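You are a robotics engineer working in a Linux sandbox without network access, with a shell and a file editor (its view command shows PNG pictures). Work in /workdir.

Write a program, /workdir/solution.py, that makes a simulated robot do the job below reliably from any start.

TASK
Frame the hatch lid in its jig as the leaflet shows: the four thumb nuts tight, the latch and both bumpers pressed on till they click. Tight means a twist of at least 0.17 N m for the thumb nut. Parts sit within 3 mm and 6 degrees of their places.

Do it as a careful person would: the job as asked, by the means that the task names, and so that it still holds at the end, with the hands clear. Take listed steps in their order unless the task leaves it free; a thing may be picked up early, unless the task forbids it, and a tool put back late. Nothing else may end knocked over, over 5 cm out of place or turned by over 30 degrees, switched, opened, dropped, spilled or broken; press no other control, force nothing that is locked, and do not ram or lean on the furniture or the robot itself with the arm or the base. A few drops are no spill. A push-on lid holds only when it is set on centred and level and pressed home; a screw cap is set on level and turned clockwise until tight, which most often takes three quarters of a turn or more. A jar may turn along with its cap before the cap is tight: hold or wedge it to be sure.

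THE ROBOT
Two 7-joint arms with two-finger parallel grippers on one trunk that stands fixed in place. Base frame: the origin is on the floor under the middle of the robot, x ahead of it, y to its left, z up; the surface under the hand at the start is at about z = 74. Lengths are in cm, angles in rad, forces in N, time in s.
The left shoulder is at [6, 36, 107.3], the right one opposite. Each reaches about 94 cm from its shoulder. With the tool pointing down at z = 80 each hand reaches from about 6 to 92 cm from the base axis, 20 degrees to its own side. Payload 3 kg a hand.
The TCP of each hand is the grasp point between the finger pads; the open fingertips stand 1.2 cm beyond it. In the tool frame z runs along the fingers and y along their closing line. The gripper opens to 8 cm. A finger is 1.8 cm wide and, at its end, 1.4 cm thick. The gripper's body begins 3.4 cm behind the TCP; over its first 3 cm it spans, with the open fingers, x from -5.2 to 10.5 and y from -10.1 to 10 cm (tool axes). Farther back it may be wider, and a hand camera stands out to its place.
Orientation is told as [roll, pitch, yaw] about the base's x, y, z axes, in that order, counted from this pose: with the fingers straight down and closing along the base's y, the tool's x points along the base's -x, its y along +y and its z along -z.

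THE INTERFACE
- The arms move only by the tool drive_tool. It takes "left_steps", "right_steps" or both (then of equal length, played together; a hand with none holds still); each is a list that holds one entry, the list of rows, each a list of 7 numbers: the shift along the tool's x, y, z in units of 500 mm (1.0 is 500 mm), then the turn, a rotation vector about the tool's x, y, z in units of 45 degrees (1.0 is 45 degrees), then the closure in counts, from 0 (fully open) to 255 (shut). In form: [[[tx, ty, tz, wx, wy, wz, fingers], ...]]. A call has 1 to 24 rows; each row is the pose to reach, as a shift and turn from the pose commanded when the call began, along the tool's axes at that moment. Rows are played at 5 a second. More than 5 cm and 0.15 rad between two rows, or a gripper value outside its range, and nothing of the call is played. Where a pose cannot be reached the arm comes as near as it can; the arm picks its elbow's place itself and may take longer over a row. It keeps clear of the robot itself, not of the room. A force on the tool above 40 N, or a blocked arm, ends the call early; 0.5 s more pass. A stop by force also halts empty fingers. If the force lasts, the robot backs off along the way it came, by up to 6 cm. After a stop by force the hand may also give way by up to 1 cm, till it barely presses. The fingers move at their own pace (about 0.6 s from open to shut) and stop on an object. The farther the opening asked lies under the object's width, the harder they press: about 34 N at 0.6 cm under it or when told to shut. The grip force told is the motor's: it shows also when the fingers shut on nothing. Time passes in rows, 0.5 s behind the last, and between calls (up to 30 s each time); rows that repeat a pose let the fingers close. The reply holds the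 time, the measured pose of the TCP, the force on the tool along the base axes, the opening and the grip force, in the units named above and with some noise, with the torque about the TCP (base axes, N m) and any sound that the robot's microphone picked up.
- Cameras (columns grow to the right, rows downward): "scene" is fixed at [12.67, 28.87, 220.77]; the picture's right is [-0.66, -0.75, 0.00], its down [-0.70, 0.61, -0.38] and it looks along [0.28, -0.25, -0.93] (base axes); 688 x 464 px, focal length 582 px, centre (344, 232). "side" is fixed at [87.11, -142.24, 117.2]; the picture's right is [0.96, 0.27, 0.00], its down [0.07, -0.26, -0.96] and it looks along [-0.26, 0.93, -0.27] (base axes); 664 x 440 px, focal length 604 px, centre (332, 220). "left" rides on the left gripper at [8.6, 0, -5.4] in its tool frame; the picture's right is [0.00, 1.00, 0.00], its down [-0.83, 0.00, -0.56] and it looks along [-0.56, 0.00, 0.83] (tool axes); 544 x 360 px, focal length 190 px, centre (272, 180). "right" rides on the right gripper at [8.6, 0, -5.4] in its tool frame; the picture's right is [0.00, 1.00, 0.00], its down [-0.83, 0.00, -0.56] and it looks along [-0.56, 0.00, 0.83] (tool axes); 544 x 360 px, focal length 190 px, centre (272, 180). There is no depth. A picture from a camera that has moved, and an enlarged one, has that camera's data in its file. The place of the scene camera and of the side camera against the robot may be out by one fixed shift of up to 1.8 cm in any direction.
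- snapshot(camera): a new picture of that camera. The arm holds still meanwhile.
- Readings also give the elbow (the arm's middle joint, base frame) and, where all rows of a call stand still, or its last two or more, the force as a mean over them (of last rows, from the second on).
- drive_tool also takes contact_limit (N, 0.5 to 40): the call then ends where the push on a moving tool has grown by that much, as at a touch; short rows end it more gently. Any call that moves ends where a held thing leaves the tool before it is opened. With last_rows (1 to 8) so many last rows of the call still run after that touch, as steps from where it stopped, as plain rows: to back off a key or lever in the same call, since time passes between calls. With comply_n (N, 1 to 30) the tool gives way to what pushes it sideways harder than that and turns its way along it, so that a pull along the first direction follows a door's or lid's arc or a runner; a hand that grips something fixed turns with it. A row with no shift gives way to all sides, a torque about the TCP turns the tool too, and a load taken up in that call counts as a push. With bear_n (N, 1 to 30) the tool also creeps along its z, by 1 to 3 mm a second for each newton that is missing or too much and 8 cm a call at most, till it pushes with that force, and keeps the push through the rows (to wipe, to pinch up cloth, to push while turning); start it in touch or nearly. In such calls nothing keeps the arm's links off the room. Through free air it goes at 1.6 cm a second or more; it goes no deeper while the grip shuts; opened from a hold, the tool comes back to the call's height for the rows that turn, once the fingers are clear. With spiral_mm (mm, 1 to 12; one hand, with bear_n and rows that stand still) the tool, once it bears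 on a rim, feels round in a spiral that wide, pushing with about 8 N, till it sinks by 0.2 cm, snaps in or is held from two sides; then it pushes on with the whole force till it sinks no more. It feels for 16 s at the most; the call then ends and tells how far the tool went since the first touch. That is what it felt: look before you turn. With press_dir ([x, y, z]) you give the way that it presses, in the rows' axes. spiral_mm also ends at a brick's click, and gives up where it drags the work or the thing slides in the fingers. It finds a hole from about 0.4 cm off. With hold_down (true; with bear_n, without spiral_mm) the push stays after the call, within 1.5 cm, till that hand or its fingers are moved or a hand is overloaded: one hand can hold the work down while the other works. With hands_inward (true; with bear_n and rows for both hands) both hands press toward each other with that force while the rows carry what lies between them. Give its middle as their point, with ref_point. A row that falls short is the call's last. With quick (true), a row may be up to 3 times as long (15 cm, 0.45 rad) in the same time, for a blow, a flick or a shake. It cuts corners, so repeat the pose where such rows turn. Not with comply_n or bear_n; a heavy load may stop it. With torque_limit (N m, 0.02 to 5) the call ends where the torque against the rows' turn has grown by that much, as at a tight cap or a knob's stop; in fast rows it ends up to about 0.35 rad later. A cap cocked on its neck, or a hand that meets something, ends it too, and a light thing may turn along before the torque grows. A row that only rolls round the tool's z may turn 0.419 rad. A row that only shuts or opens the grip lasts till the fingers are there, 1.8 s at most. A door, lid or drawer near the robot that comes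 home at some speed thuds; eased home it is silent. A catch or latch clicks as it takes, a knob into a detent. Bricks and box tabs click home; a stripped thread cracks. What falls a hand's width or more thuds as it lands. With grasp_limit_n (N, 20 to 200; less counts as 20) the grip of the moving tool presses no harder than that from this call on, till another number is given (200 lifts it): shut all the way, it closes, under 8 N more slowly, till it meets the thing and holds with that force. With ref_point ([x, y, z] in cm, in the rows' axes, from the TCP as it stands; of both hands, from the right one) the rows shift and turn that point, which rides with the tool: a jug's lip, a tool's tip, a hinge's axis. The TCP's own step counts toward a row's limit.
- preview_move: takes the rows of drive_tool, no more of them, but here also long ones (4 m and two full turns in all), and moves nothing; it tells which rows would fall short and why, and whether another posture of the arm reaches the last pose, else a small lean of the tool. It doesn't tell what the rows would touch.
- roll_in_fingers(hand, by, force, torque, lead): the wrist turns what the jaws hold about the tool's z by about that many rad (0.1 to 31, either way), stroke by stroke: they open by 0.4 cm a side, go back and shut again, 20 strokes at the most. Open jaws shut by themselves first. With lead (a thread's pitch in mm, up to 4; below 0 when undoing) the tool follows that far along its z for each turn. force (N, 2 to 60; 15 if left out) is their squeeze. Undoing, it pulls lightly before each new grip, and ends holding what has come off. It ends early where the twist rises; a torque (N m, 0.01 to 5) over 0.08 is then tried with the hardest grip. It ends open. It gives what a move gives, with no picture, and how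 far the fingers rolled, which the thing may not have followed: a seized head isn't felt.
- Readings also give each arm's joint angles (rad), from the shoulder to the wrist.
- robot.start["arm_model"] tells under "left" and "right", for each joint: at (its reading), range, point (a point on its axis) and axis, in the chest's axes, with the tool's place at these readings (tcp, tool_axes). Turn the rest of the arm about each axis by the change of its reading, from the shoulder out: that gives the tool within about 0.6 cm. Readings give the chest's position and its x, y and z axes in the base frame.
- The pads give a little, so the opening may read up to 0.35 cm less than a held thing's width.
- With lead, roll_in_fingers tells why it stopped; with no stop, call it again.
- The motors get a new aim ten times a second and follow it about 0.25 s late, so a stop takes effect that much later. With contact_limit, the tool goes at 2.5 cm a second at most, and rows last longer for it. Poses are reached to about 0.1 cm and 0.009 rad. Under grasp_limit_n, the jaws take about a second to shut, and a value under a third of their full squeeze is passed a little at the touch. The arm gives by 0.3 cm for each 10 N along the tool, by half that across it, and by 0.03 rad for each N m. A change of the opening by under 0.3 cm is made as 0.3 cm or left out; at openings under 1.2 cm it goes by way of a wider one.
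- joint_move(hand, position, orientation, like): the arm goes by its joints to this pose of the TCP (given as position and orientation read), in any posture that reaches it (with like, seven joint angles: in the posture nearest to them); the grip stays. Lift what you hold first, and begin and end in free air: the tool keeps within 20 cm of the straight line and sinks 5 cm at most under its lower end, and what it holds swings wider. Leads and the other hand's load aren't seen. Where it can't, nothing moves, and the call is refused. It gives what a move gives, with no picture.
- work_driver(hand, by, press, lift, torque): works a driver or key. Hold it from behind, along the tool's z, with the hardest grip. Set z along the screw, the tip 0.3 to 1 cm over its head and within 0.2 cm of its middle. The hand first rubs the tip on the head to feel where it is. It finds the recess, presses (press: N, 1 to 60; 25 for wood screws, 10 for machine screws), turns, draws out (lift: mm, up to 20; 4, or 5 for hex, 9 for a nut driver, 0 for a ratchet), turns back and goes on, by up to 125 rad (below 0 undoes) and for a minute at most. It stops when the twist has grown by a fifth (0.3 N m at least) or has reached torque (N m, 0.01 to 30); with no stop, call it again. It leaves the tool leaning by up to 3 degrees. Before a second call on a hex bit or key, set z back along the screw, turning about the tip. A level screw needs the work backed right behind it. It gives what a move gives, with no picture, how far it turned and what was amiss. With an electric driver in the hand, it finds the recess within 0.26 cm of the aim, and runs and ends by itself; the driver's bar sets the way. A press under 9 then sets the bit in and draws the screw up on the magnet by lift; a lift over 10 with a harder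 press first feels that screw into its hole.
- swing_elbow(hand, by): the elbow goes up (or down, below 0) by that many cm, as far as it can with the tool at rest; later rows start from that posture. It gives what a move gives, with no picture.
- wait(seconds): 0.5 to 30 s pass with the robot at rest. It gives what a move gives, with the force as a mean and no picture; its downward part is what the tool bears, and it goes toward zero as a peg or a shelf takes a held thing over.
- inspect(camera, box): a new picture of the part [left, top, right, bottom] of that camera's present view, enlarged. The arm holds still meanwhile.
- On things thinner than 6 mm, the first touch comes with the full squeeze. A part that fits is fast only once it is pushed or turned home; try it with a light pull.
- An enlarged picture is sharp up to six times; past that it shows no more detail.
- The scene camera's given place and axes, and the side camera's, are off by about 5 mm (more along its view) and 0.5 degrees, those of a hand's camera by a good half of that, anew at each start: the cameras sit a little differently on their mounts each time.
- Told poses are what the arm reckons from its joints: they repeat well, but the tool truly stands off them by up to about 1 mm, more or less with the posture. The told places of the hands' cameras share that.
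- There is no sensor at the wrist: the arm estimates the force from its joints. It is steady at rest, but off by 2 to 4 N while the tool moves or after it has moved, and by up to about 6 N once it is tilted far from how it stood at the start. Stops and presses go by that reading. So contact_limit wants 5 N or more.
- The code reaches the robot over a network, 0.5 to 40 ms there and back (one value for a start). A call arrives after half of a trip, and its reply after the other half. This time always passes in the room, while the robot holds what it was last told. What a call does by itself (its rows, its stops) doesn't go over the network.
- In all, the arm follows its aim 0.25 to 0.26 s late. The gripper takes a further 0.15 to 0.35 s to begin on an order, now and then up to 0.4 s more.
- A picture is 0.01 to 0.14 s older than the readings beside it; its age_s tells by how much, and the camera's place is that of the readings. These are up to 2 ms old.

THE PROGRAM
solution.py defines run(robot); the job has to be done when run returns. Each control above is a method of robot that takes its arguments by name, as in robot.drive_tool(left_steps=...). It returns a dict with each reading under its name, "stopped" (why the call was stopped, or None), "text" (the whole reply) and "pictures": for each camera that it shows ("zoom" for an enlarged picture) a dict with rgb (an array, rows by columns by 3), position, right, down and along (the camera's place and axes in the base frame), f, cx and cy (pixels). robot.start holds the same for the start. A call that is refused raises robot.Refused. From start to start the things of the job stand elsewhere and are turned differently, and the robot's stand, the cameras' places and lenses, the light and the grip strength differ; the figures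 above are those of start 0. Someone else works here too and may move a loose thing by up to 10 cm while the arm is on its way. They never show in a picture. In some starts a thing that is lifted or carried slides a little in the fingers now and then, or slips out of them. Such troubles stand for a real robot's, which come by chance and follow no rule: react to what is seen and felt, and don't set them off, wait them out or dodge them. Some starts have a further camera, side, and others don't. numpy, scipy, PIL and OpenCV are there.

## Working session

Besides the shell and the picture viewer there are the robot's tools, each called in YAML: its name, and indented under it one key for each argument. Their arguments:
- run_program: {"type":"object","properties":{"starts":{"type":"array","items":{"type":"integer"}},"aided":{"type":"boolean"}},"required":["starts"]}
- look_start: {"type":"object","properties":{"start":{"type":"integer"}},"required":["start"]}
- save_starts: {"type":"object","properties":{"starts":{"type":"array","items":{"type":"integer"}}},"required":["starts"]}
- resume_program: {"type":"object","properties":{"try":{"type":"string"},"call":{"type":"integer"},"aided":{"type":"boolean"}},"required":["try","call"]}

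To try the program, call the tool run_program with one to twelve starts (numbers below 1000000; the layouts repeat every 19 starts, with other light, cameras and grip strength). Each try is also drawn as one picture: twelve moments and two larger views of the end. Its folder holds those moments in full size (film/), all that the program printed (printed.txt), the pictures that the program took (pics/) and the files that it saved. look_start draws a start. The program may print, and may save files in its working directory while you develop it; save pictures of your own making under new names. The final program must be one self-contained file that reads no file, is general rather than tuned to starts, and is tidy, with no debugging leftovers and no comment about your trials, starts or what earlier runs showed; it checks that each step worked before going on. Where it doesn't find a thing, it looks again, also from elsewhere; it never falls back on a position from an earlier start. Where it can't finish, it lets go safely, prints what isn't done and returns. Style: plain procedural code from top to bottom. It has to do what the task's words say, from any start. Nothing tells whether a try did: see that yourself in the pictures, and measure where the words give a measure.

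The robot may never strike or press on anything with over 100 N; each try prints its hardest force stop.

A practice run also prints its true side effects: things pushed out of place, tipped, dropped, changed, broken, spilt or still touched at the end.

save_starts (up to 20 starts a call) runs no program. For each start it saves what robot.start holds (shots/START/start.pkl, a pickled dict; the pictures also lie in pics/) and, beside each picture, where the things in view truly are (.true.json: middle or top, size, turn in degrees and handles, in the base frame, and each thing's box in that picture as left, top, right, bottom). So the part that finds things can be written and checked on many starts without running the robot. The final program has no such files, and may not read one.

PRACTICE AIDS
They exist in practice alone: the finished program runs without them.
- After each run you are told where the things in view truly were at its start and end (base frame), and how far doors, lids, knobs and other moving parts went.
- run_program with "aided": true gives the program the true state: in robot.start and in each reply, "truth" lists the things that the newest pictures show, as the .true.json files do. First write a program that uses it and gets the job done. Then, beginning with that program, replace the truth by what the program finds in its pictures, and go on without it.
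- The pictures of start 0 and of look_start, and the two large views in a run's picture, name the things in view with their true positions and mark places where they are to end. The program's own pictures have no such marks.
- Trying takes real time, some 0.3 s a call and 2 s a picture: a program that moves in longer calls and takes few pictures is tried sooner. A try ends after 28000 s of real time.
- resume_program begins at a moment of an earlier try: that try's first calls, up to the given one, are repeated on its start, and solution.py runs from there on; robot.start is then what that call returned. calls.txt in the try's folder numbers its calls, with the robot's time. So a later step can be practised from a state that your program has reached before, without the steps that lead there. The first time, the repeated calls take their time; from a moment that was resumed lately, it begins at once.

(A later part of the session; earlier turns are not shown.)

```bash
cd /workdir && cat src/70_plan* 
```

```text
# ------------------------------------------------------------------ planning a carry

# For each kind: the thickness that is pinched, the least height of the fingertips over the part's underside,
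# and the places where it may be pinched, as x, y, the way the wall runs there, and a cost.
ALL_ROUND = [(0, 0, yaw, 0) for yaw in np.arange(8) * PI / 8]
PINCHES = {
    "bracket": (TUBE, 0.3, [(s * np.cos(yaw), s * np.sin(yaw), yaw, 0.4 * (s - 2.2))
                            for yaw in (0, PI / 2) for s in (2.2, 3.2, 4.3)]),
    "short tube": (TUBE, 0.3, [(s, 0, 0, 0.4 * abs(s)) for s in (0, -1.2, 1.2, -2.4, 2.4)]),
    "long tube": (TUBE, 0.3, [(s, 0, 0, 0.4 * abs(s)) for s in (0, -2, 2, -4, 4, -6, 6)]),
    "rib": (TUBE, 0.3, [(s, 0, 0, 0.4 * abs(s)) for s in (0, -2, 2, -4, 4, -6, 6)]),
    "hinge": (0.2, 1.0, [(1.05, s, PI / 2, 0.4 * abs(s)) for s in (0, -2, 2, -4, 4, -6, 6)]),
    "gusset": (0.2, 0.45, [((4.15 - s) / 2 ** 0.5, (4.15 + s) / 2 ** 0.5, -PI / 4, 0.6 * abs(s)) for s in (0, -1.2, 1.2)]),
    "nut": (2.48, 0.65, ALL_ROUND),
    "latch": (4.0, 1.45, [(0, 0, 0, 0)]),
    "bumper": (1.69, 0.35, ALL_ROUND + [(0.45 * np.cos(yaw), 0.45 * np.sin(yaw), yaw, 2) for yaw in np.arange(16) * PI / 8])}
# Where a part that has fallen over may be pinched: a point, and the part's axis along which the fingers close.
FALLEN_PINCHES = {"nut": [((0, 0, 1.38), 1), ((0, 0, 0.9), 2)], "bumper": [((0, 0, 0.75), 1), ((0, 0, 0.72), 2)],
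                  "latch": [((0, 0, 1.35), 1), ((0, 0, 1.35), 2), ((0, 1.75, 1.2), 0), ((0, -1.75, 1.2), 0)],
                  "hinge": [((x, y, z), axis) for x, z, axis in ((-0.4, 0.12, 2), (1.05, 2.0, 0)) for y in (0, -3, 3, -6, 6)]}
SHANK_PINCH = ((0, 0, 0.1), 1)    # of a nut that lies on its head
LEANS = (0, 0.14, -0.14, 0.28, -0.28, 0.42, -0.42, 0.55)
ROLLS = (0, 0.13, -0.13, 0.24, -0.24)
DICE = np.random.default_rng(0)    # varies the choice of grip after a setback
PICK_ROOM, DROP_ROOM = 1.0, 0.7    # how much wider than the part the fingers open, to take it and to let it go


def opening_for(kind, room):
    return max(PINCHES[kind][0] + room, 1.4)


def grips_of(kind):
    """The ways to grip a kind: tool poses in the part's frame as it is taken and as it is held, and their costs.

    The tool may lean along the pinched wall. It may also roll across it; the wall then squares up in the fingers.
    """
    _, low, places = PINCHES[kind]
    rolls = ROLLS if SYMMETRY.get(kind, 1) else (0,)
    taken, held, costs = [], [], []
    for (x, y, yaw, cost), flip, lean, roll in itertools.product(places, (0, PI), LEANS, rolls):
        dip = 0.85 * abs(np.sin(lean)) + max((opening_for(kind, PICK_ROOM) / 2 + 1.4) * abs(np.sin(roll)) - 0.17, 0)
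        tips, back = frame(x, y, low + dip + 0.3, yaw + flip), tool_at(0, 0, 0, pitch=lean) @ frame(z=0.3 - TIP)
        taken.append(tips @ nudge((0, 0, 0, roll, 0, 0)) @ back)
        held.append(tips @ back)
        costs.append(cost + 5 * abs(lean) + 14 * abs(roll))
    return np.array(taken), np.array(held), costs + min(state["setbacks"], 2) * DICE.random(len(costs))


def alike(kind, pose):
    """The poses that look the same as this one."""
    turns = SYMMETRY.get(kind, 1) or 16
    return [pose @ frame(yaw=2 * PI * turn / turns) for turn in range(turns)]


def fitting_effort(hand, kind, poses, maps):
    """The effort of tool poses that fit a part, best with the camera facing the lid's middle."""
    inward = state["lid"][:2, 3] - poses[..., :2, 3]
    cost = effort(hand, poses, opening_for(kind, DROP_ROOM), maps) + 0.04 * (inward * poses[..., :2, 0]).sum(-1)
    return np.where(poses[..., 2, 2] > -0.999, np.inf, cost) if kind == "nut" else cost


def resting_places(kind, maps, near):
    """Poses at which a part can lie free on the table or on the sheet, the nearest first."""
    lid, outline = state["lid"], np.c_[footprint(kind, np.eye(4)), np.zeros(len(footprint(kind, np.eye(4))))]
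    outline = outline[::1 + len(outline) // 40]
    bare = cv2.erode(np.uint8(state["bare"]), disc(2.0)) > 0
    centres = apply(lid, grid(-18, 18, -45, 45, 0, 3))
    for x, y, _ in centres[np.argsort(np.linalg.norm(centres[:, :2] - near, axis=1))]:
        on_sheet = (np.abs(apply(inverse(lid), (x, y, 0))[:2]) < (7, 11)).all()
        z = lid[2, 3] if on_sheet else state["table"]
        for yaw in np.arange(8 // (SYMMETRY.get(kind, 1) or 8)) * PI / 4:
            pose = frame(x, y, z, yaw) @ frame(*-outline.mean(0))
            under = cells(apply(pose, outline))
            if maps[2][under].max() < z + 0.03 and (maps[0][under].min() > z - 0.03 if on_sheet else bare[under].all()):
                yield pose


def doubt(part):
    return 25 * max(0.55 - part["share"], 0)


def cheapest(choices):
    """Of choices that begin with their cost, the rest of the cheapest; None if all costs are endless."""
    best = min(choices, key=lambda choice: choice[0], default=(np.inf,))
    return best[1:] if np.isfinite(best[0]) else None


def plan_carry(parts, slots):
    """The best carry that brings one of the parts into a slot, or to a place from where it gets there better.

    Gives the part, the hand, the grip as taken and as held, the goal, and the slot or None; None if there is no way.
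    """
    kind, lid = parts[0]["kind"], state["lid"]
    taken, held, costs = grips_of(kind)
    opening, carries, known = opening_for(kind, PICK_ROOM), [], []
    goals = [(slot, lid @ pose) for slot in slots for pose in alike(kind, slot)]
    for part in parts:
        maps = height_maps(part)
        taking = np.array([effort(hand, part["pose"] @ taken, opening, maps) for hand in HANDS]) + doubt(part)
        fitting = np.array([[fitting_effort(hand, kind, goal @ held, maps) for hand in HANDS] for _, goal in goals])
        total = taking + fitting + 1.5 * costs
        goal, hand, grip = np.unravel_index(total.argmin(), total.shape)
        carries.append((total.min(), part, HANDS[hand], taken[grip], held[grip], *goals[goal][::-1]))
        known.append((part, maps, taking + costs, fitting.min(0) + 1.5 * costs))
    for part, maps, taking, fitting in known:
        if min(carry[0] for carry in carries) < 4 or np.isinf(taking.min()):
            continue
        firsts, seconds = np.argsort(taking.min(0))[:24], np.argsort(fitting.min(0))[:48]
        for rest in itertools.islice(resting_places(kind, maps, lid[:2, 3] - (6, 0)), 120):
            turned = np.array(alike(kind, rest))
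            first = taking[:, firsts] + np.stack([effort(hand, turned[:, None] @ held[firsts], opening, maps) for hand in HANDS], 1)
            second = fitting[:, seconds] + [effort(hand, rest @ taken[seconds], opening, maps) for hand in HANDS]
            turn, hand, grip = np.unravel_index(first.argmin(), first.shape)
            cost = 3.5 + 0.6 * first.min() + second.min() + 0.4 * doubt(part) + 0.03 * length(rest[:2, 3] - lid[:2, 3])
            carries.append((cost, part, HANDS[hand], taken[firsts[grip]], held[firsts[grip]], turned[turn], None))
    return cheapest(carries)


def is_tipped(part):
    return part["kind"] in FALLEN and tilt(part["pose"]) > (0.15 if part["kind"] in ROUND else 0.55)


def leaning(leans):
    return np.array([tool_at(0, 0, 0, pitch=lean) for lean in leans])


def plan_righting(part):
    """The grip with which a fallen part is best turned upright: the hand, the part's pose and the grip, or None."""
    kind, maps, poses, overturned, grips = part["kind"], height_maps(part), [part["pose"]], tilt(part["pose"]) > 2.8, []
    opening, leans, ends = opening_for(kind, PICK_ROOM), np.arange(-0.6, 0.85, 0.05), leaning(np.arange(-0.5, 0.95, 0.05))
    if kind in ROUND:
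        spin = np.arctan2(-part["pose"][2, 1], -part["pose"][2, 0])
        poses = [part["pose"] @ frame(yaw=spin + turn) for turn in np.arange(8 if overturned else 1) * PI / 8]
    pinches = [SHANK_PINCH] if kind == "nut" and overturned else FALLEN_PINCHES[kind]
    for pose, (point, axis), way, shift in itertools.product(poses, pinches, (-1, 1), (0, -0.45, 0.45)):
        pinch, (x, y, z) = apply(pose, point), way * pose[:3, axis]
        if abs(z) > 0.72:
            continue
        base = frame(*pinch, np.arctan2(-x, y))
        squared = base @ nudge((0, 0, 0, -np.arcsin(z), 0, 0)) @ inverse(base) @ pose    # as the closing fingers turn it
        tools = base @ leaning(leans) @ frame(shift, 0, 0.4 - TIP)
        lifts = np.clip(0.12 - clearance(maps[0], tools, finger_points(opening)), 0, 0.65)
        tools[:, 2, 3] += lifts
        left = np.arccos(np.clip(squared[:3, 2] @ tools[:, :3, :3] @ ends[:, 2, :3].T, -1, 1)).min(1)
        costs = 7 * left + np.abs(leans) + 2 * lifts + 3 * abs(z) + 4 * abs(shift) + 0.3 * abs(point[1])
        for hand in HANDS:
            total = costs + effort(hand, tools, opening, maps) + min(state["setbacks"], 2) * DICE.random()
            grips.append((total.min(), hand, squared, inverse(squared) @ tools[total.argmin()]))
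    return cheapest(grips)


def plan_rest(hand, part):
    """A free place on the table for the held part, where it comes to lie as upright as the hand can turn it; or None."""
    kind, maps, choices = part["kind"], height_maps(), []
    opening, middle = opening_for(kind, PICK_ROOM), corners_of(kind).mean(0)
    near = (tool(hand)[:2, 3] + apply(state["lid"], (-8, 24 * SIDE[hand], 0))[:2]) / 2
    rests = (rest for rest in resting_places(kind, maps, near) if rest[2, 3] < state["table"] + 0.1)
    rests = [pose for rest in itertools.islice(rests, 40 if kind in ROUND else 160) for pose in alike(kind, rest)]
    rests, room = np.reshape(rests, (-1, 4, 4)), ndimage.distance_transform_edt(maps[0] < state["table"] + 0.1) * CELL
    drawbacks = 0.1 * np.linalg.norm(rests[:, :2, 3] - near, axis=1) + 0.5 * np.maximum(6 - room[cells(rests[:, :2, 3])], 0)
    for lying in leaning(np.arange(-0.6, 1.1, 0.05)) @ part["in_hand"] if is_tipped(part) else [np.eye(4)]:
        lying = frame(yaw=np.arctan2(lying[0, 1], lying[1, 1])) @ lying
        lying = on_ground(kind, frame(*middle - apply(lying, middle)) @ lying)
        goals = rests @ lying
        tools = goals @ inverse(part["in_hand"])
        drops = np.maximum(0.1 - clearance(maps[0], tools, finger_points(opening)), 0.45 - clearance(maps[2], tools, BODY_POINTS))
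        drops = drops.clip(0, 1.0)
        goals[:, 2, 3] += drops
        costs = effort(hand, goals @ inverse(part["in_hand"]), opening, maps) + 2 * (drops + apply(lying, middle)[2])
        choices += zip(costs + drawbacks + 10 * tilt(lying), goals)
    return cheapest(choices)


def plan_roll(part):
    """A stroke that rolls a tube from its side, or the hinge from its leaf: the hand and the tool's poses, or None."""
    kind, pose, without, strokes = part["kind"], part["pose"], height_maps(part), []
    if part.get("aside") and tilt(pose) < 0.05:
        pivots, top = [pose @ frame(yaw=side) @ frame(TUBE / 2) for side in (-PI / 2, PI / 2)], (-0.3, 0, TUBE)
    elif kind == "hinge" and pose[2, 0] < -0.97 and pose[2, 3] < state["table"] + 1.6:
        pivots, top = [frame(*pose[:2, 3], state["table"], np.arctan2(-pose[1, 2], -pose[0, 2]))], (-0.7, 0, 2.3)
    else:
        return None
    swing = [frame(*apply(nudge((0, 0, -0.15, 0, turn, 0)), top)) for turn in np.linspace(0, 1.1, 7)]
    for pivot, hand, lean, flip in itertools.product(pivots, HANDS, (0, 0.15), (0, PI)):
        stroke = pivot @ np.array(swing) @ tool_at(0, 0, 0, 0, lean) @ frame(-0.9, 0, -TIP, flip)
        room = without[1][cells(footprint(kind, frame(*1.5 * pivot[:2, 0]) @ pose))].max()
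        cost = effort(hand, stroke, 0, without).max() + 3 * lean + DICE.random()
        strokes.append((cost if room < pivot[2, 3] + 0.05 else np.inf, hand, stroke))
    return cheapest(strokes)


def pushed(kind, contact, way, far):
    """How a part slides and turns, cm by cm and in its own frame, when a point of its outline is pushed straight on."""
    points = footprint(kind, np.eye(4))
    middle, spread, poses = points.mean(0), points.var(0).sum(), [np.eye(4)]
    arm = np.array([middle[1] - contact[1], contact[0] - middle[0]])
    while len(poses) <= far and abs(heading(poses[-1])) < 0.6:
        slid = np.linalg.solve(np.eye(2) + np.outer(arm, arm) / spread, way @ poses[-1][:2, :2])
        poses.append(poses[-1] @ frame(*middle + slid, 0, arm @ slid / spread) @ frame(*-middle))
    return poses


def pushers(height):
    """Tool poses whose closed fingertips stand on z = 0, just short of a wall of that height at x = 0."""
    poses = []
    for toward, lean, turn in itertools.product(np.arange(4) * PI / 2, (0, 0.2, 0.45, 0.7), np.arange(8) * PI / 4):
        pose = tool_at(0, 0, 0, toward, lean) @ frame(yaw=turn)
        tips = apply(pose, finger_points(0))
        low = tips[tips[:, 2] < tips[:, 2].min() + height + 0.3]
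        poses.append(frame(-low[:, 0].max() - 0.7, -low[:, 1].mean(), 0.15 - low[:, 2].min()) @ pose)
    return np.array(poses)


def plan_rake(part):
    """A stroke that pushes a part from where it can't be gripped: the hand and the tool's poses, or None."""
    kind, maps, without = part["kind"], height_maps(), height_maps(part)
    corners, face = apply(part["pose"], corners_of(kind)), np.array(SHAPES[kind]["face"])
    x, y = corners.mean(0)[:2] if is_tipped(part) else part["pose"][:2, 3]
    pose = frame(x, y, max(corners[:, 2].min(), state["table"]), np.arctan2(-part["pose"][0, 1], part["pose"][1, 1]))
    in_the_way = without[0] > pose[2, 3] + 0.3
    at_first = in_the_way[cells(footprint(kind, pose))].mean()
    (taken, _, costs), tools, strokes = grips_of(kind), pushers(np.ptp(corners[:, 2])), []
    contacts = [frame(*corner + share * edge, 0, np.arctan2(edge[0], -edge[1]))
                for corner, edge in zip(face, np.roll(face, -1, 0) - face)
                for share in ((0.08, 0.3, 0.5, 0.7, 0.92) if length(edge) > 4 else (0.5,))]
    for contact, slant in itertools.product(contacts, (0, -0.4, 0.4)):
        way, starts = (contact @ frame(yaw=slant))[:2, 0], pose @ contact @ tools
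        ways = np.array([frame(*(step + 0.8 * (step > 0)) * pose[:2, :2] @ way) @ starts for step in range(9)])
        tiring = np.array([effort(hand, starts, 0, maps) + np.maximum.accumulate(effort(hand, ways, 0, without))
                           for hand in HANDS]) + 2 * (1 + starts[:, 2, 2]) + abs(slant)
        for far, moved in list(enumerate(pushed(kind, contact[:2, 3], way, 8)))[1:]:
            under = footprint(kind, pose @ moved)
            rubbing = in_the_way[cells(under)].mean()
            if rubbing > at_first + 0.05 or np.isinf(tiring[:, far].min()):
                break
            gripping = min((effort(hand, pose @ moved @ taken, opening_for(kind, PICK_ROOM), without) + costs).min() for hand in HANDS)
            cost = min(gripping, 20) + 0.2 * length(under.mean(0) - state["lid"][:2, 3]) + 60 * rubbing + 3 / far
            hand, best = np.unravel_index(tiring[:, far].argmin(), tiring[:, far].shape)
            cost += tiring[hand, far, best] + min(state["setbacks"], 3) * DICE.random()
            strokes.append((cost, HANDS[hand], ways[:far + 1, best]))
    return cheapest(strokes)
```

```bash
cd /workdir && cat src/80_handle* src/90_job*
```

```text
# ------------------------------------------------------------------ close looks

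def box_round(shape, pose, margin):
    """Points all over the top and the bottom of a box round the shape."""
    corners = np.concatenate(shape["corners"])
    (x0, y0, z0), (x1, y1, z1) = corners.min(0) - margin, corners.max(0) + margin
    return apply(pose, np.r_[grid(x0, x1, y0, y1, z0, 1), grid(x0, x1, y0, y1, z1, 1)])


def see_loose(hand, part):
    """Takes a close look at a part that lies free; gives how far it is from where it was thought to be."""
    kind = part["kind"]
    views = views_of(hand, box_round(SHAPES[kind], part["pose"], 1.0), 2.0)
    pose, share, count = fit_flat(kind, part["pose"], views, ROUGH if part.get("aside") else SHAPES)
    moved = length(between(part["pose"], pose) * (1, 1, 0, 0, 0, 5))
    if share < (0.4 if moved < 0.35 else 0.55) or count < 30:
        raise Trouble(f"the {kind} is not where it was")
    part.update(pose=pose, share=share)
    return moved


def see_held(hand):
    """Finds how the part sits in the fingers; tells whether it was made out."""
    part = state["held"][hand]
    kind, pivot = part["kind"], level(part["grip"] @ DOWN)
    shape = add_shape(new_shape(), (ROUGH if part.get("aside") else SHAPES)[kind], inverse(pivot))
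    pose = tool(hand) @ part["in_hand"] @ pivot
    views = views_of(hand, box_round(shape, pose, 0.6), 2.5)
    if kind in ROUND:
        best = fit(shape, pose, views, (0.25, 0, 0, 0, 0, 0), (0.3, 0.05, 0.02, 0.005, 0.005, 0))
    else:
        best = fit(shape, pose, views, (0.25, 0, 0.25, 0, 0.05, 0), (0.3, 0.05, 0.1, 0.01, 0.03, 0.01))
    for search in ((1.0, 0, 1.0, 0, 0.2, 0), (0.3, 0, 0.3, 0.25, 0.06, 0), (0.25, 0.15, 0.25, 0, 0.05, 0.02)):
        if best[1] < 0.78:
            slid = fit(shape, pose, views, search, (0.3, 0.05, 0.2, 0.01 + search[3] / 4, 0.05, 0.01))
            slid = fit(shape, slid[0], views, (0.25, 0, 0.25, 0, 0.05, 0), (0.3, 0.05, 0.1, 0.01 + search[3] / 8, 0.03, 0.01))
            best = slid if slid[1] > best[1] + 0.08 else best
    if best[1] > 0.5:
        part["in_hand"] = inverse(tool(hand)) @ best[0] @ inverse(pivot)
    return best[1] > 0.5


def see_lid(hand):
    """Finds the lid anew from where the hand is, with the parts that are on it; gives its pose and the views."""
    lid, shape = state["lid"], add_shape(new_shape(), LID, np.eye(4))
    for part in state["parts"]:
        if "slot" in part:
            add_shape(shape, SHAPES[part["kind"]], part["slot"])
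    held = [(SHAPES[part["kind"]], tool(hand) @ part["in_hand"]) for part in state["held"].values()]
    views = views_of(hand, apply(lid, LID["points"]), 2.0)
    seen, share, count = fit(shape, lid, views, (0.3, 0.3, 0.2, 0, 0, 0), (0.2, 0.2, 0.1, 0.004, 0.004, 0.01), held)
    if share < 0.35:
        raise Trouble("the lid was not made out")
    return seen, views


def lies_at(kind, pose, seat, high=0.3):
    """Whether the part's holes are round the pins of the seat, at most so high over it."""
    off = apply(inverse(seat) @ pose, holes_of(kind)) - holes_of(kind)
    return (np.abs(off) < (0.35, 0.35, high)).all() and tilt(pose) < 0.1 + 0.1 * (kind in ROUND)


def see_seated(hand, part, seat):
    """Tells whether the part lies in its seat, a pose in the lid's frame."""
    kind = part["kind"]
    lid, views = see_lid(hand)
    views += views_of(hand, box_round(SHAPES[kind], lid @ seat, 0.5), 1.0)
    slack = 0 if kind in ROUND else 0.15
    part["pose"], share, _ = fit(SHAPES[kind], lid @ seat, views, (slack, slack, 0.3, 0, 0, 0),
                                 (0.06, 0.06, 0.3, 0.03, 0.03, 0.01), standing(part))
    return share > 0.5 and lies_at(kind, part["pose"], lid @ seat, 0.35 if kind == "latch" else 0.25)


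# ------------------------------------------------------------------ taking and laying down

def pick_up(hand, part, grip, held_grip, upright=True):
    """Takes the part, unless a close look at an upright one calls for a new plan; tells whether it did."""
    kind = part["kind"]
    choose_opening(hand, opening_for(kind, PICK_ROOM))
    travel(hand, raised(part["pose"] @ grip, 4.5))
    if upright and see_loose(hand, part) > 0.7:
        return False
    goal = part["pose"] @ grip
    move(hand, raised(goal, 2.6), pace=2.0)
    settle(hand, raised(goal, 2.6), np.zeros((1, 3)), 0.1)
    if move(hand, goal, pace=0.4, contact_limit=8)["stopped"] and tool(hand)[2, 3] > goal[2, 3] + 0.3:
        raise Trouble(f"the fingers met something at the {kind}")
    set_fingers(hand, 0)
    if not holds(hand, kind) or upright and width(hand) > PINCHES[kind][0] + 0.35:
        raise Trouble(f"the fingers did not close on the {kind}")
    part.update(grip=held_grip, in_hand=nudge(between(tool(hand), goal) * (1, 0, 1, 0, 1, 0)) @ inverse(held_grip))
    part.pop("merit", None)
    state["held"][hand] = part
    move(hand, raised(goal, 0.8), pace=0.5)
    if upright and not see_held(hand):
        raise Trouble(f"the {kind} was not made out in the fingers")
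    return True


def let_go(hand, room):
    """Opens the fingers a little, and draws them up."""
    part = state["held"].pop(hand)
    part["pose"] = tool(hand) @ part["in_hand"]
    set_fingers(hand, opening_for(part["kind"], room))
    move(hand, raised(state["aim"][hand], 4.5), pace=1.5)


def set_down(hand, goal):
    part = state["held"][hand]
    travel(hand, raised(goal @ inverse(part["in_hand"]), 3.2))
    move(hand, raised(goal @ inverse(part["in_hand"]), 0.03), pace=0.35, contact_limit=7)
    let_go(hand, PICK_ROOM)
    if not is_tipped(part):
        part["pose"] = frame(*part["pose"][:2, 3], goal[2, 3], heading(part["pose"]))


def put_aside(hand):
    """Lays the held part on a free place, or else straight down."""
    now = tool(hand)
    move(hand, raised(now, 1.5), pace=1.0)
    if plan := plan_rest(hand, state["held"][hand]):
        set_down(hand, *plan)
    else:
        move(hand, raised(now, state["table"] + TIP - now[2, 3]), pace=0.4, contact_limit=7)
        let_go(hand, PICK_ROOM)


def push(hand, part, stroke):
    """Moves a part with the closed fingertips, which go through the poses of the stroke."""
    stroke = inverse(part["pose"]) @ stroke
    choose_opening(hand, 0)
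    travel(hand, raised(part["pose"] @ stroke[0], 4))
    if not is_tipped(part) and see_loose(hand, part) > 0.7:
        return
    first, *rest = part["pose"] @ stroke
    move(hand, raised(first, 2), pace=1.0)
    settle(hand, raised(first, 2), np.zeros((1, 3)), 0.07)
    if move(hand, first, pace=0.3, contact_limit=9)["stopped"] and tool(hand)[2, 3] > first[2, 3] + 0.35:
        raise Trouble(f"the fingers met something at the {part['kind']}")
    move(hand, *rest, pace=0.3, contact_limit=12)
    part["pose"] = frame(*(tool(hand) - first)[:2, 3]) @ part["pose"]
    move(hand, state["aim"][hand] @ frame(z=-4.5), pace=1.5)


# ------------------------------------------------------------------ fitting and fastening

# How far over its seat a part comes to rest on its pins before it is screwed or pressed home.
FIRST_REST = {"nut": 0.57, "latch": 0.25, "bumper": 0.2}
PITCH = 0.1     # of the studs' thread
TWIST = 0.25    # N m to which a nut is drawn up


def thread_on(hand, seat):
    """Lines the held part up over its pins and lowers it on to them; gives the tool's pose with the part home."""
    part = state["held"][hand]
    kind, holes, rest = part["kind"], holes_of(part["kind"]), FIRST_REST.get(part["kind"], 0)
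    tips = [LID["pins"][np.linalg.norm(LID["pins"][:, :2] - at[:2], axis=1).argmin(), 2] for at in apply(seat, holes)]
    over = max(*tips, TUBE) - seat[2, 3]
    for attempt in range(3):
        hover = raised(state["lid"] @ seat @ inverse(part["in_hand"]), over + 0.7)
        if attempt:
            move(hand, raised(tool(hand), hover[2, 3] - tool(hand)[2, 3]), hover, pace=1.0)
        else:
            travel(hand, hover)
        if not see_held(hand):
            raise Trouble(f"the {kind} was not made out in the fingers")
        goal = level(see_lid(hand)[0] @ seat)
        home = goal @ inverse(part["in_hand"])
        if length(between(hover, home)[3:]) > 0.05:
            move(hand, raised(home, over + 0.7), pace=1.0, contact_limit=10)
        settle(hand, raised(home, over + 0.22), apply(part["in_hand"], holes), 0.04)
        move(hand, raised(home, max(rest - 0.15, 0)), pace=0.2, contact_limit=9)
        if tool(hand)[2, 3] > home[2, 3] + rest + 0.25:
            play(hand, [state["aim"][hand]] * 3, bear_n=10, spiral_mm=2)
        if tool(hand)[2, 3] < home[2, 3] + rest + 0.25:
            if kind in ROUND or see_held(hand) and lies_at(kind, tool(hand) @ part["in_hand"], goal, rest + 0.35):
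                return home
    raise Trouble(f"the {kind} did not go on its pins")


def spin(hand, angle, **options):
    """Turns the tool about its own axis, clockwise from above."""
    turns = np.linspace(0, angle / 2, int(abs(angle) / 0.8) + 2)[1:]
    for _ in range(2):
        if play(hand, [state["aim"][hand] @ frame(yaw=turn) for turn in turns], **options)["stopped"]:
            return


def wind(hand, home, height):
    """Turns the wrist back with open fingers, and then turns the nut by a long stroke; gives its angle."""
    radius, azimuth = to_polar(hand, home)[:2]
    if hand in state["held"]:
        part = state["held"].pop(hand)
        part["pose"] = tool(hand) @ part["in_hand"]
    else:
        set_fingers(hand, opening_for("nut", PICK_ROOM))
        spin(hand, to_polar(hand, tool(hand))[3] - 2.4)
    turn = to_polar(hand, tool(hand))[3]
    move(hand, from_polar(hand, (radius, azimuth, home[2, 3] + height - 0.12, turn, 0, 0)), pace=1.0)
    set_fingers(hand, 0)
    if not holds(hand, "nut"):
        raise Trouble("the nut has come off its stud")
    spin(hand, turn + 2.4, torque_limit=0.6)
    return turn - to_polar(hand, tool(hand))[3]


def tighten(hand, home):
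    """Runs the nut down its stud and draws it up; tells whether the twist was felt."""
    run, tight = 0.0, False
    for _ in range(14):
        run += wind(hand, home, max(FIRST_REST["nut"] - PITCH * run / (2 * PI), 0))
        if run > 38:
            reply = call("roll_in_fingers", hand=hand, by=3.0, lead=10 * PITCH, force=30, torque=TWIST)
            state["aim"][hand], tight = tool(hand), "twist" in str(reply["stopped"])
            if tight:
                break
    set_fingers(hand, opening_for("nut", PICK_ROOM))
    move(hand, raised(state["aim"][hand], 4.5), pace=1.5)
    return tight


def press(hand):
    """Presses straight down, and eases off again; tells whether the part has clicked."""
    down = [float(share) for share in -tool(hand)[2, :3]]
    for force in (14, 27, 30):
        play(hand, [state["aim"][hand]] * 5, bear_n=force, press_dir=down)
        if force > 20 and "snap" in state["heard"]:
            break
    else:
        move(hand, raised(tool(hand), -0.15), pace=0.1)
    play(hand, [state["aim"][hand]] * 5, bear_n=3, press_dir=down)
    return "snap" in state["heard"]


def set_in(hand, seat):
    """Fits the held part into its seat, makes it fast, and lets go."""
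    part = state["held"][hand]
    kind, part["fast"], state["heard"] = part["kind"], False, ""
    home = thread_on(hand, seat)
    if kind == "nut":
        part["fast"] = tighten(hand, home)
        return
    if kind in FIRST_REST and not press(hand):
        raise Trouble(f"the {kind} did not click")
    part["fast"] = True
    let_go(hand, DROP_ROOM)


def retighten(part, seat):
    """Draws up a nut that was left on its stud; gives the hand that did it."""
    held, maps = grips_of("nut")[1], height_maps(part)
    costs = np.array([fitting_effort(hand, "nut", state["lid"] @ seat @ held, maps) for hand in HANDS])
    hand, grip = np.unravel_index(costs.argmin(), costs.shape)
    hand = state["working"] = HANDS[hand]
    choose_opening(hand, opening_for("nut", PICK_ROOM))
    travel(hand, raised(state["lid"] @ seat @ held[grip], 3))
    part["fast"] = tighten(hand, level(see_lid(hand)[0] @ seat) @ held[grip])
    return hand


# ------------------------------------------------------------------ the job

# The leaflet's steps: a kind and its slots, as poses in the lid's frame.
CORNERS = [(-8.9, -12.9, 0), (8.9, -12.9, PI / 2), (8.9, 12.9, PI), (-8.9, 12.9, -PI / 2)]
STEPS = [("bracket", [frame(x, y, 0, yaw) for x, y, yaw in CORNERS]),
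         ("short tube", [frame(0, y) for y in (-12.9, 12.9)]),
         ("long tube", [frame(x, 0, 0, PI / 2) for x in (-8.9, 8.9)]),
         ("rib", [frame(0, y) for y in (-4.5, 4.5)]),
         ("hinge", [frame(8.9, 0, TUBE)]),
         ("gusset", [frame(x, y, TUBE, yaw) for x, y, yaw in CORNERS if x < 0]),
         ("nut", [frame(x, y, TUBE + PLATE) for x, y, _ in CORNERS]),
         ("latch", [frame(-5.8, 0)]),
         ("bumper", [frame(-8.9, y, TUBE) for y in (-5, 5)])]


def open_slots(slots):
    return [slot for slot in slots if not any(part.get("slot") is slot for part in state["parts"])]


def slot_under(part, slots, high):
    """The slot on whose pins the part sits, at most so high over its seat; None if there is none."""
    for slot in slots:
        if any(lies_at(part["kind"], part["pose"], state["lid"] @ seat, high) for seat in alike(part["kind"], slot)):
            return slot
    return None


def tick_off(part, slot):
    part.update(pose=state["lid"] @ slot, slot=slot)
    state["setbacks"] = 0
    print(f"fitted: {part['kind']}")


def check_fitted(hand, part, seat, slot):
    if not see_seated(hand, part, seat):
        raise Trouble(f"the {part['kind']} was not seen in its seat")
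    if not part["fast"]:
        raise Trouble(f"the {part['kind']} is not tight")
    tick_off(part, slot)


def find_again(part, slots):
    """Looks for a part whose place is in doubt; it may turn out to be fitted."""
    if hunt(part):
        part["astray"], slot = False, slot_under(part, slots, 0.3)
        if slot is not None and part.get("fast", False) | (part["kind"] not in FIRST_REST):
            tick_off(part, slot)
    else:
        state["lost_at"][part["kind"]] = part["pose"][:3, 3]


def begin_on(hand, part):
    """From here on the part's place is in doubt, until the work on it has gone well."""
    state["working"], part["astray"] = hand, True
    state["setbacks"] += 0.3


def advance(kind, slots):
    """Does the next thing that brings a part of the kind toward one of the slots."""
    if len(loose(kind)) < (len(slots) if kind in state["lost_at"] else 1):
        state["setbacks"] += 2
        return search(kind)
    unsettled = [part for part in loose(kind) if part.get("astray") or part.get("aside")
                 or tilt(part["pose"]) > 0.05 or part["pose"][2, 3] > state["table"] + 0.3]
    parts = unsettled[:1] or loose(kind)
    part = max(parts, key=lambda part: part["share"])
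    if part.get("astray"):
        return find_again(part, slots)
    if kind == "nut" and (slot := slot_under(part, slots, 0.9)) is not None:
        begin_on(None, part)
        return check_fitted(retighten(part, slot), part, slot, slot)
    if plan := plan_roll(part):
        begin_on(plan[0], part)
        return push(plan[0], part, plan[1])
    if is_tipped(part):
        if plan := plan_righting(part):
            hand, part["pose"], grip = plan
            begin_on(hand, part)
            pick_up(hand, part, grip, grip, upright=False)
            return put_aside(hand)
    elif plan := plan_carry(parts, slots):
        part, hand, grip, held_grip, goal, slot = plan
        begin_on(hand, part)
        if not pick_up(hand, part, grip, held_grip):
            part["astray"] = False
        elif part.get("aside"):
            put_aside(hand)
        elif slot is None:
            set_down(hand, goal)
            part["astray"] = False
        else:
            set_in(hand, inverse(state["lid"]) @ goal)
            check_fitted(hand, part, inverse(state["lid"]) @ goal, slot)
        return
    plan = plan_rake(part)
    begin_on(plan and plan[0], part)
    if not plan:
        raise Trouble(f"no way was found to get at the {kind}")
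    push(plan[0], part, plan[1])


def free_hand():
    """After trouble: the working hand lays down what it holds, opens a little and rises."""
    hand = state["working"]
    if hand in state["held"]:
        put_aside(hand)
    elif hand:
        set_fingers(hand, width(hand) + 0.8)
        move(hand, raised(state["aim"][hand], 4), pace=1.5)
    state["working"] = None


def do_step(kind, slots):
    """Fills the slots with parts of the kind, and tries again after trouble."""
    while open_slots(slots):
        if state["setbacks"] > 12:
            raise Trouble(f"the {kind} took too many tries")
        try:
            free_hand()
            advance(kind, open_slots(slots))
            state["working"] = None
        except (Trouble, state["robot"].Refused) as trouble:
            print(trouble)
            state["setbacks"] += 0.2 if isinstance(trouble, Slip) else 1


def finish():
    """Lets go, takes the hands clear, and tells what isn't done."""
    for _ in range(3):
        try:
            free_hand()
            for hand in HANDS:
                park(hand)
            break
        except (Trouble, state["robot"].Refused) as trouble:
            print(trouble)
    left = [f"{len(open_slots(slots))} x {kind}" for kind, slots in STEPS if open_slots(slots)]
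    print("not fitted: " + ", ".join(left) if left else "the lid is framed")


def insist(action, *arguments):
    """Does something, and does it again if it runs into trouble."""
    for _ in range(2):
        try:
            return action(*arguments)
        except (Trouble, state["robot"].Refused) as trouble:
            print(trouble)
    return action(*arguments)


def run(robot):
    begin(robot)
    try:
        insist(locate_lid)
        for hand in HANDS:
            insist(calibrate, hand)
            insist(survey, hand)
        for kind, slots in STEPS:
            do_step(kind, slots)
    except (Trouble, robot.Refused) as trouble:
        print(f"stopped: {trouble}")
    finish()
```

```bash
cd /workdir && cat src/60_survey* src/65_hunt*
```

```text
# ------------------------------------------------------------------ looking round

def look_down(hand, x, y, height, pitch, area):
    """Brings the camera over a place, or as near as it gets; gives views of the area."""
    pose = tool_at(x, y, state["table"] + height, 0, pitch)
    pose[:3, 3] -= pose[:3, :3] @ state["mount"][hand][:3, 3]
    choose_opening(hand, 8)
    travel(hand, within_reach(hand, pose))
    return views_of(hand, grid(*area, state["table"], 5), 2.6)


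def locate_lid():
    """Finds the lid, and with it the table's height."""
    for hand, x, y in (("left", 56, 6), ("left", 42, 6), ("right", 64, -8), ("right", 50, -25), ("left", 50, 30)):
        area = (x - 18, x + 32, y - 32, y + 32)
        views = look_down(hand, x, y, 40, 0.2, area)
        guess = state["table"]
        for state["table"] in guess + np.array([0.0, -2, 2, -4, 4]):
            pose, share = find_lid(views, area)
            if share > 0.48:
                state.update(lid=pose, table=pose[2, 3] - LID_TOP)
                return
        state["table"] = guess
    raise Trouble("the lid was not found")


def aimed_at(hand, point, turn, pitch, distance):
    """The tool pose at which the camera looks at the point from that distance."""
    pose = from_polar(hand, [*to_polar(hand, tool_at(*point))[:3], turn, pitch, 0])
    pose[:3, 3] = point - pose[:3, :3] @ apply(state["mount"][hand], (0, 0, distance))
    return pose


def reconcile(hand, sights, search):
    """Corrects the lid's pose and the camera's place on the hand so that the sights agree; tells how many do."""
    lid = state["lid"]
    fits = [fit(LID, lid, views, (search, search, search, 0, 0, search / 30), (1, 1, 1, 0.05, 0.05, 0.05)) for views in sights]
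    least = max(0.4, 0.75 * max(share for _, share, _ in fits))
    good = [(views[0]["camera"], seen) for views, (seen, share, _) in zip(sights, fits) if share > least]

    def misses(steps):
        out = [between(lid @ nudge(steps[:6]), camera @ nudge(steps[6:]) @ inverse(camera) @ seen) for camera, seen in good]
        return np.r_[np.ravel(out * np.array([1, 1, 1, 10, 10, 10])), steps[:6] * (0.1, 0.1, 0.1, 10, 10, 1),
                     steps[6:] * (0.1, 0.1, 0.1, 5, 5, 5)]

    if good:
        steps = least_squares(misses, np.zeros(12), loss="soft_l1", f_scale=0.05).x
        state["lid"] = level(lid @ nudge(steps[:6]))
        state["table"] = state["lid"][2, 3] - LID_TOP
        state["mount_error"][hand] = state["mount_error"][hand] @ nudge(steps[6:])
        for view in sum(sights, []):
            view["camera"] = view["camera"] @ nudge(steps[6:])
    return len(good)


def calibrate(hand):
    """Finds how the camera truly sits on the hand, from the lid as seen from several sides."""
    sights, maps = [], height_maps()
    for distance in (24, 29, 20):
        for number, turn in enumerate(SIDE[hand] * np.array([2.1, 1.0, -0.2, -1.2, -2.1])):
            pitches = (0.3, 0.15, 0, -0.3)[::(-1) ** number]
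            poses = np.array([aimed_at(hand, state["lid"][:3, 3], turn, pitch, distance) for pitch in pitches])
            for pose in poses[np.isfinite(effort(hand, poses, 8, maps))][:1]:
                travel(hand, pose)
                sights.append(views_of(hand, apply(state["lid"], LID["points"]), 2.6))
        if sights and reconcile(hand, sights, 0.7) and reconcile(hand, sights, 0.35) >= 3:
            return
    raise Trouble(f"the {hand} camera did not make out the lid")


def at_the_brink(points):
    """Whether the middle of the points lies on the table's edge, which looks like a part's, or beyond it."""
    row, column = cells(points.mean(0)[:2] - (0.8, 0))
    wood = state["bare"].sum(1)
    return wood[row] < 0.3 * wood.max() or not state["bare"][:, column].any()


def off_limits(part):
    """Whether the part would lie in the jig, in the leaflet or off the table."""
    points = np.c_[footprint(part["kind"], part["pose"]), np.zeros(len(footprint(part["kind"], part["pose"])))]
    inside = (np.abs(apply(inverse(state["lid"]), points)[:, :2]) < (12, 16)).all(1)
    if state["leaflet"] is not None:
        x, y, _ = apply(inverse(state["leaflet"]), points).T
        inside |= (x > -1.2) & (np.abs(y) < 22)
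    return inside.mean() > 0.2 or at_the_brink(points)


def note_parts(found):
    """Notes parts that were found flat on the table; those that were handled are known better already."""
    handled = [part for part in state["parts"] if "merit" not in part]
    found = [part for part in found if not off_limits(part) and apart(part, handled)]
    state["parts"] = handled + distinct([part for part in state["parts"] if "merit" in part] + found)


def note_wood(views, area):
    """Notes where the table is bare in the area."""
    warmth, stands_out, seen = table_map(views, area, state["table"])
    wood = seen & (stands_out < 0.5) & (warmth > np.percentile(warmth[seen], 80) - 0.2)
    places = np.moveaxis(np.indices(wood.shape), 0, -1) * CELL + (area[0], area[2])
    state["bare"][cells(places[wood])] = True


def survey(hand):
    """Looks over the hand's side of the table for the parts; the left one also finds the leaflet and the wall."""
    x, y = state["lid"][:2, 3]
    far, near = (x + 1, 0.05, (x - 6, x + 36)), (x - 12, 0.3, (x - 28, x + 8))
    stations = [(0, far), (0, near), (35, near), (35, far)] if hand == "left" else [(-35, far), (-35, near)]
    for aside, (ahead, pitch, span) in stations:
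        area = (*span, y + aside - 30, y + aside + 30)
        views = look_down(hand, ahead, y + aside, 39, pitch, area)
        if state["leaflet"] is None and span is far[2]:
            state["leaflet"] = find_leaflet(views, state["lid"])
        note_wood(views, area)
        note_parts(find_parts(views, area))
    if hand == "left":
        wood = state["bare"].sum(0)
        state["wall"] = MAP_CORNER[1] + CELL * np.flatnonzero(wood > 0.3 * wood.max())[-1]


# ------------------------------------------------------------------ finding a part that has gone astray

RANGE = 12       # how far from its last place a part is looked for
LAYER = 0.4      # height of a layer of the room that is searched
WAYS = 8         # directions of edges that are told apart
# The turns about its x and y at which a part that has fallen over comes to lie.
FALLEN = {"nut": [(0, 0.9), (0, PI / 2), (0, PI)], "bumper": [(0, 0.8), (0, PI / 2), (0, PI)],
          "hinge": [(0, -0.5), (0, 0.5), (0, 1.15), (0, PI / 2)],
          "latch": [(PI / 2, 0), (-PI / 2, 0), (0, PI / 2), (0, -1.1), (0, PI)]}


def look_round(place):
    """Sights of a place from three sides; a sight is the views from one of them."""
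    maps, choices = height_maps(), []
    for hand in HANDS:
        poses = np.array([within_reach(hand, aimed_at(hand, place, turn, pitch, 23))
                          for pitch in (0.3, 0) for turn in (0, 0.8, -0.8, 1.5, -1.5, 2.1, -2.1)])
        poses = poses[np.isfinite(effort(hand, raised(poses, -2), 8, maps))]
        choices.append((len(poses) - 0.1 * length(place - state["shoulder"][hand]), hand, poses))
    _, hand, poses = max(choices, key=lambda choice: choice[0])
    if len(poses) < 2:
        raise Trouble("no hand gets round the place")
    eyes = (poses @ state["mount"][hand])[:, :3, 3]
    spans = np.linalg.norm(eyes[:, None] - eyes, axis=2)
    first, second = np.unravel_index(spans.argmax(), spans.shape)
    sights = []
    for index in (first, np.minimum(spans[first], spans[second]).argmax(), second):
        choose_opening(hand, 8)
        travel(hand, poses[index])
        sights.append(views_of(hand, place + grid(-15, 15, -15, 15, 0, 3), 2.2))
    return sights


def edge_room(sights, middle, half, top):
    """For each direction, layer over the table and cell round the middle: how well the sights agree on an edge there."""
    fine, plane = CELL / 3, state["table"] + 2
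    ticks, room = np.arange(-half, half + 1) * CELL, 0
    heights = state["table"] + np.arange(20) * LAYER
    for views in sights:
        eye, corner = views[0]["camera"][:3, 3], middle - ticks[-1] - 3
        tone, seen = laid_flat(views, np.ravel([corner, 2 * middle - corner], "F"), plane, fine)
        along_x, along_y = np.gradient(tone[..., :3], axis=(0, 1))
        likely = []
        for turn in np.arange(WAYS) * PI / WAYS:
            c, s = np.cos(turn), np.sin(turn)
            step = np.linalg.norm(c * along_y - s * along_x, axis=2) - np.linalg.norm(c * along_x + s * along_y, axis=2)
            step = np.maximum(step, 0) ** 2
            step = np.where(ndimage.minimum_filter(seen, 5), step / (step + 0.025 ** 2), 0.2)
            likely.append(cv2.GaussianBlur(cv2.dilate(np.float32(step), np.ones((5, 5))), (0, 0), 1.5))
        spread = ((eye[2] - plane) / (eye[2] - heights))[:, None]
        i, j = (np.rint((eye[k] + (middle[k] + ticks - eye[k]) * spread - corner[k]) / fine).astype(int).clip(0, seen.shape[k] - 1)
                for k in (0, 1))
        room = room + np.sqrt(np.array(likely))[:, i[:, :, None], j[:, None]] / len(sights)
    under = top[cells(np.dstack(np.meshgrid(middle[0] + ticks, middle[1] + ticks, indexing="ij")))]
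    return np.float32(room ** 2 * (heights[:, None, None] > under + 0.1))


def attitudes(kind):
    """The tilts in which a part may have come to lie, each with the headings that tell it apart."""
    size = np.ptp(SHAPES[kind]["face"], axis=0)
    yaws = np.arange(0, 2 * PI / (SYMMETRY.get(kind) or 1), min(0.7 / size.max(), 0.25))
    for fallen in ((0, 0), *FALLEN.get(kind, ())):
        ticks = np.arange(-2, 3, 2) if any(fallen) else np.arange(-3, 4)
        for pitch, roll in itertools.product(*(ticks * min(0.2, 1 / side) if side > 3 else [0] for side in size)):
            lying = on_ground(kind, nudge((0, 0, 0, roll, pitch, 0)) @ nudge((0, 0, 0, *fallen, 0)))
            yield lying, yaws[:1] if kind in ROUND and fallen[1] in (0, PI) else yaws


def likely_poses(kind, sights, middle, top):
    """The poses round the middle at which the kind's edges, as seen from above, are found best."""
    shape, corners, reach, above = ROUGH[kind], corners_of(kind), int(RANGE / CELL), np.array([0, 0, 100])
    margin = int(np.linalg.norm(corners, axis=1).max() / CELL) + 6
    room, guesses = edge_room(sights, middle, reach + margin, top), []
    stride = 1 if kind in ROUND else 2
    for lying, yaws in attitudes(kind):
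        points, along = outline_points(shape, apply(inverse(lying), above))
        points, along = apply(lying, points), along @ lying[:3, :3].T
        keep = np.flatnonzero(~hidden(points, above, [(shape, lying)]) & (np.abs(along[:, 2]) < 0.7))
        keep = keep[::1 + len(keep) // 60]
        layers = np.rint(points[keep, 2] / LAYER).astype(int).clip(0, 11)
        for yaw in yaws:
            ways = np.rint((np.arctan2(along[keep, 1], along[keep, 0]) + yaw) / PI * WAYS).astype(int) % WAYS
            places = np.rint(apply(frame(yaw=yaw), points[keep])[:, :2] / CELL).astype(int) + margin
            score = sum(room[way, k:k + 9, i:i + 2 * reach:stride, j:j + 2 * reach:stride]
                        for way, k, (i, j) in zip(ways, layers, places))
            k, i, j = np.unravel_index(score.argmax(), score.shape)
            pose = frame(*middle + (stride * np.array([i, j]) - reach) * CELL, state["table"] + k * LAYER, yaw) @ lying
            guesses.append((score[k, i, j] / len(keep), pose))
    kept, (most, spacing) = [], (36, 0.5) if kind in ROUND else (24, 1.2)
    for _, pose in sorted(guesses, key=lambda guess: -guess[0])[:400]:
        if len(kept) < most and all(np.abs(apply(pose - other, corners)).max() > spacing for other in kept):
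            kept.append(pose)
    return kept


def give_of(kind):
    """The turns about a part's three axes that move its ends by about 0.3 cm."""
    return 0.6 / np.maximum(np.ptp(SHAPES[kind]["face"], axis=0)[[1, 0, 0]], 2) * (1, 1, kind not in ROUND)


def seen_at(shape, pose, sights, turns, things):
    """The share of the shape's edges that the sights show at the pose, and their number."""
    fits = [fit(shape, pose, views, (0.12, 0.12, 0.12, 0, 0, 0), (0.05, 0.05, 0.05, *turns / 10), things) for views in sights]
    total = sum(count for _, _, count in fits)
    return sum(share * count for _, share, count in fits) / (total + 20), total


def fit_lying(kind, pose, sights, things):
    """Fits a part near the pose, with all its freedom; gives the pose and the share of its edges that were found."""
    turns = give_of(kind)
    for search in ((0.35, 0.35, 0.35, 0, 0, turns[2]), (0.15, 0.15, 0.15, turns[0], turns[1], 0)):
        pose = fit(ROUGH[kind], pose, sum(sights, []), search, (1, 1, 1, *turns), things)[0]
    if kind in TUBES:
        roll = np.rint(np.arctan2(pose[2, 1], pose[2, 2]) / (PI / 2)) * PI / 2
        pose = pose @ nudge((0, 0, TUBE / 2, -roll, 0, 0)) @ frame(z=-TUBE / 2)
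    return pose, seen_at(ROUGH[kind], pose, sights, turns, things)[0]


def holes_aside(kind, pose, sights):
    """Whether a tube lies with its holes to the side, so that no spots show along its top."""
    contrasts = [0.0]
    for view, (x, _) in itertools.product(sum(sights, []), SHAPES[kind]["holes"]):
        points = apply(pose, grid(x - 0.9, x + 0.9, 0, 0, TUBE, 0.08))
        pixel = project(view, points)[0].astype(int)
        inside = (pixel >= 0).all() and (pixel < view["rgb"].shape[1::-1]).all()
        if inside and not hidden(points, view["camera"][:3, 3], view["hand"]).any():
            tone = tones(view)[pixel[:, 1], pixel[:, 0]]
            contrasts.append(np.linalg.norm(tone - np.median(tone, axis=0), axis=1).max())
    return np.mean(contrasts) < 0.4


def credit(kind, pose, maps):
    """How far a pose is to be believed: not if it is buried, less if it floats or leans, and more on the open table."""
    points = apply(pose, np.r_[ROUGH[kind]["points"], corners_of(kind)])
    over = [points[:, 2] - top[cells(points)] for top in maps]
    if np.mean(over[1] > 0.15) < 0.25 or maps[0][cells(points)].max() > state["table"] + 6:
        return 0.0
    feet, middle = np.float32(points[over[1] < 0.3, :2]), points[:, :2].mean(0)
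    floats = not len(feet) or cv2.pointPolygonTest(cv2.convexHull(feet), tuple(middle), True) < -0.5
    if floats or np.mean(over[0] < -0.3) > 0.15 or at_the_brink(points):
        return 0.7
    in_the_open = maps[2][cells(points)].max() < state["table"] + 0.05
    return (1.2 if in_the_open else 1.0) * (0.9 if kind not in FALLEN and tilt(pose) > 0.12 else 1.0)


def best_lying(part, sights, guesses):
    """The pose near the part's last one that fits the sights best, and how well."""
    kind, maps, fits = part["kind"], height_maps(part), []
    guesses = [part["pose"], *guesses, *likely_poses(kind, sights, part["pose"][:2, 3], maps[0])]
    middle = frame(*SHAPES[kind]["points"].mean(0))
    for number in range(len(guesses) + 30):
        if number < len(guesses):
            guess = guesses[number]
        elif 0.25 < fits[0][1] < 0.7:    # the best fits so far are shaken up, in case a better one lies near
            guess = fits[number % 3][0] @ middle @ nudge(DICE.normal(0, (0.2, 0.2, 0.2, *give_of(kind)))) @ inverse(middle)
        else:
            break
        pose, share = fit_lying(kind, guess, sights, standing(part))
        fits = sorted([*fits, (pose, share * credit(kind, pose, maps))], key=lambda found: -found[1])
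    return fits[0]


def has_gone(part, sights):
    """Whether the sights show the place of a loose part, but not the part."""
    share, count = seen_at(ROUGH[part["kind"]], part["pose"], sights, give_of(part["kind"]), standing(part))
    return share < 0.42 and count > len(ROUGH[part["kind"]]["points"])


def identify(part, sights):
    """Brings what is known of the part and of its neighbours up to date; tells whether the part was found."""
    kind, (x, y) = part["kind"], part["pose"][:2, 3]
    state["parts"] = [other for other in state["parts"] if other is not part]
    gone = [other for other in state["parts"] if "slot" not in other and has_gone(other, sights)]
    state["lost_at"].update({other["kind"]: other["pose"][:3, 3] for other in gone})
    others = state["parts"] = [other for other in state["parts"] if all(other is not lost for lost in gone)]
    area = (x - 18, x + 18, y - 18, y + 18)
    flat = find_parts(max(sights, key=lambda views: views[0]["camera"][2, 3]), area)
    note_parts([other for other in flat if other["kind"] != kind and other["share"] > 0.62])
    pose, share = best_lying(part, sights, [pose for views in sights for _, _, pose in flat_guesses(views, area, [kind])[:4]])
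    state["parts"], found = others, share > (0.56 if kind in TUBES else 0.45 if kind == "latch" else 0.5)
    if found:
        part.update(share=max(share, 0.55), aside=kind in TUBES and holes_aside(kind, pose, sights), pose=pose)
        part.pop("merit", None)
        for floor in (state["table"], state["lid"][2, 3]):
            if np.abs(apply(pose, holes_of(kind))[:, 2] - floor).max() < 0.35 and tilt(pose) < 0.15:
                part["pose"] = frame(*pose[:2, 3], floor, heading(pose))
        state["parts"].append(part)
    note_parts([other for other in flat if other["share"] > 0.55])
    return found


def hunt(part):
    """Looks for a part round its last place, however it lies there; forgets it if it isn't found."""
    return identify(part, look_round(np.r_[part["pose"][:2, 3], state["table"] + 1]))


def search(kind):
    """Goes over the whole table for a part that is missing, beginning where it was lost."""
    lid, known = state["lid"][:3, 3], len(loose(kind))
    first = state["lost_at"].pop(kind, lid)
    places = np.r_[[first], lid + grid(-17, 17, -58, 46, 0, 18)] + DICE.uniform(-3, 3, 3) * (1, 1, 0)
    for x, y, _ in places[np.argsort(np.linalg.norm(places - first, axis=1))]:
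        try:
            hunt(dict(kind=kind, pose=frame(x, y, state["table"])))
        except Trouble as trouble:
            print(trouble)
        if len(loose(kind)) > known:
            return
    raise Trouble(f"the missing {kind} was not found")
```

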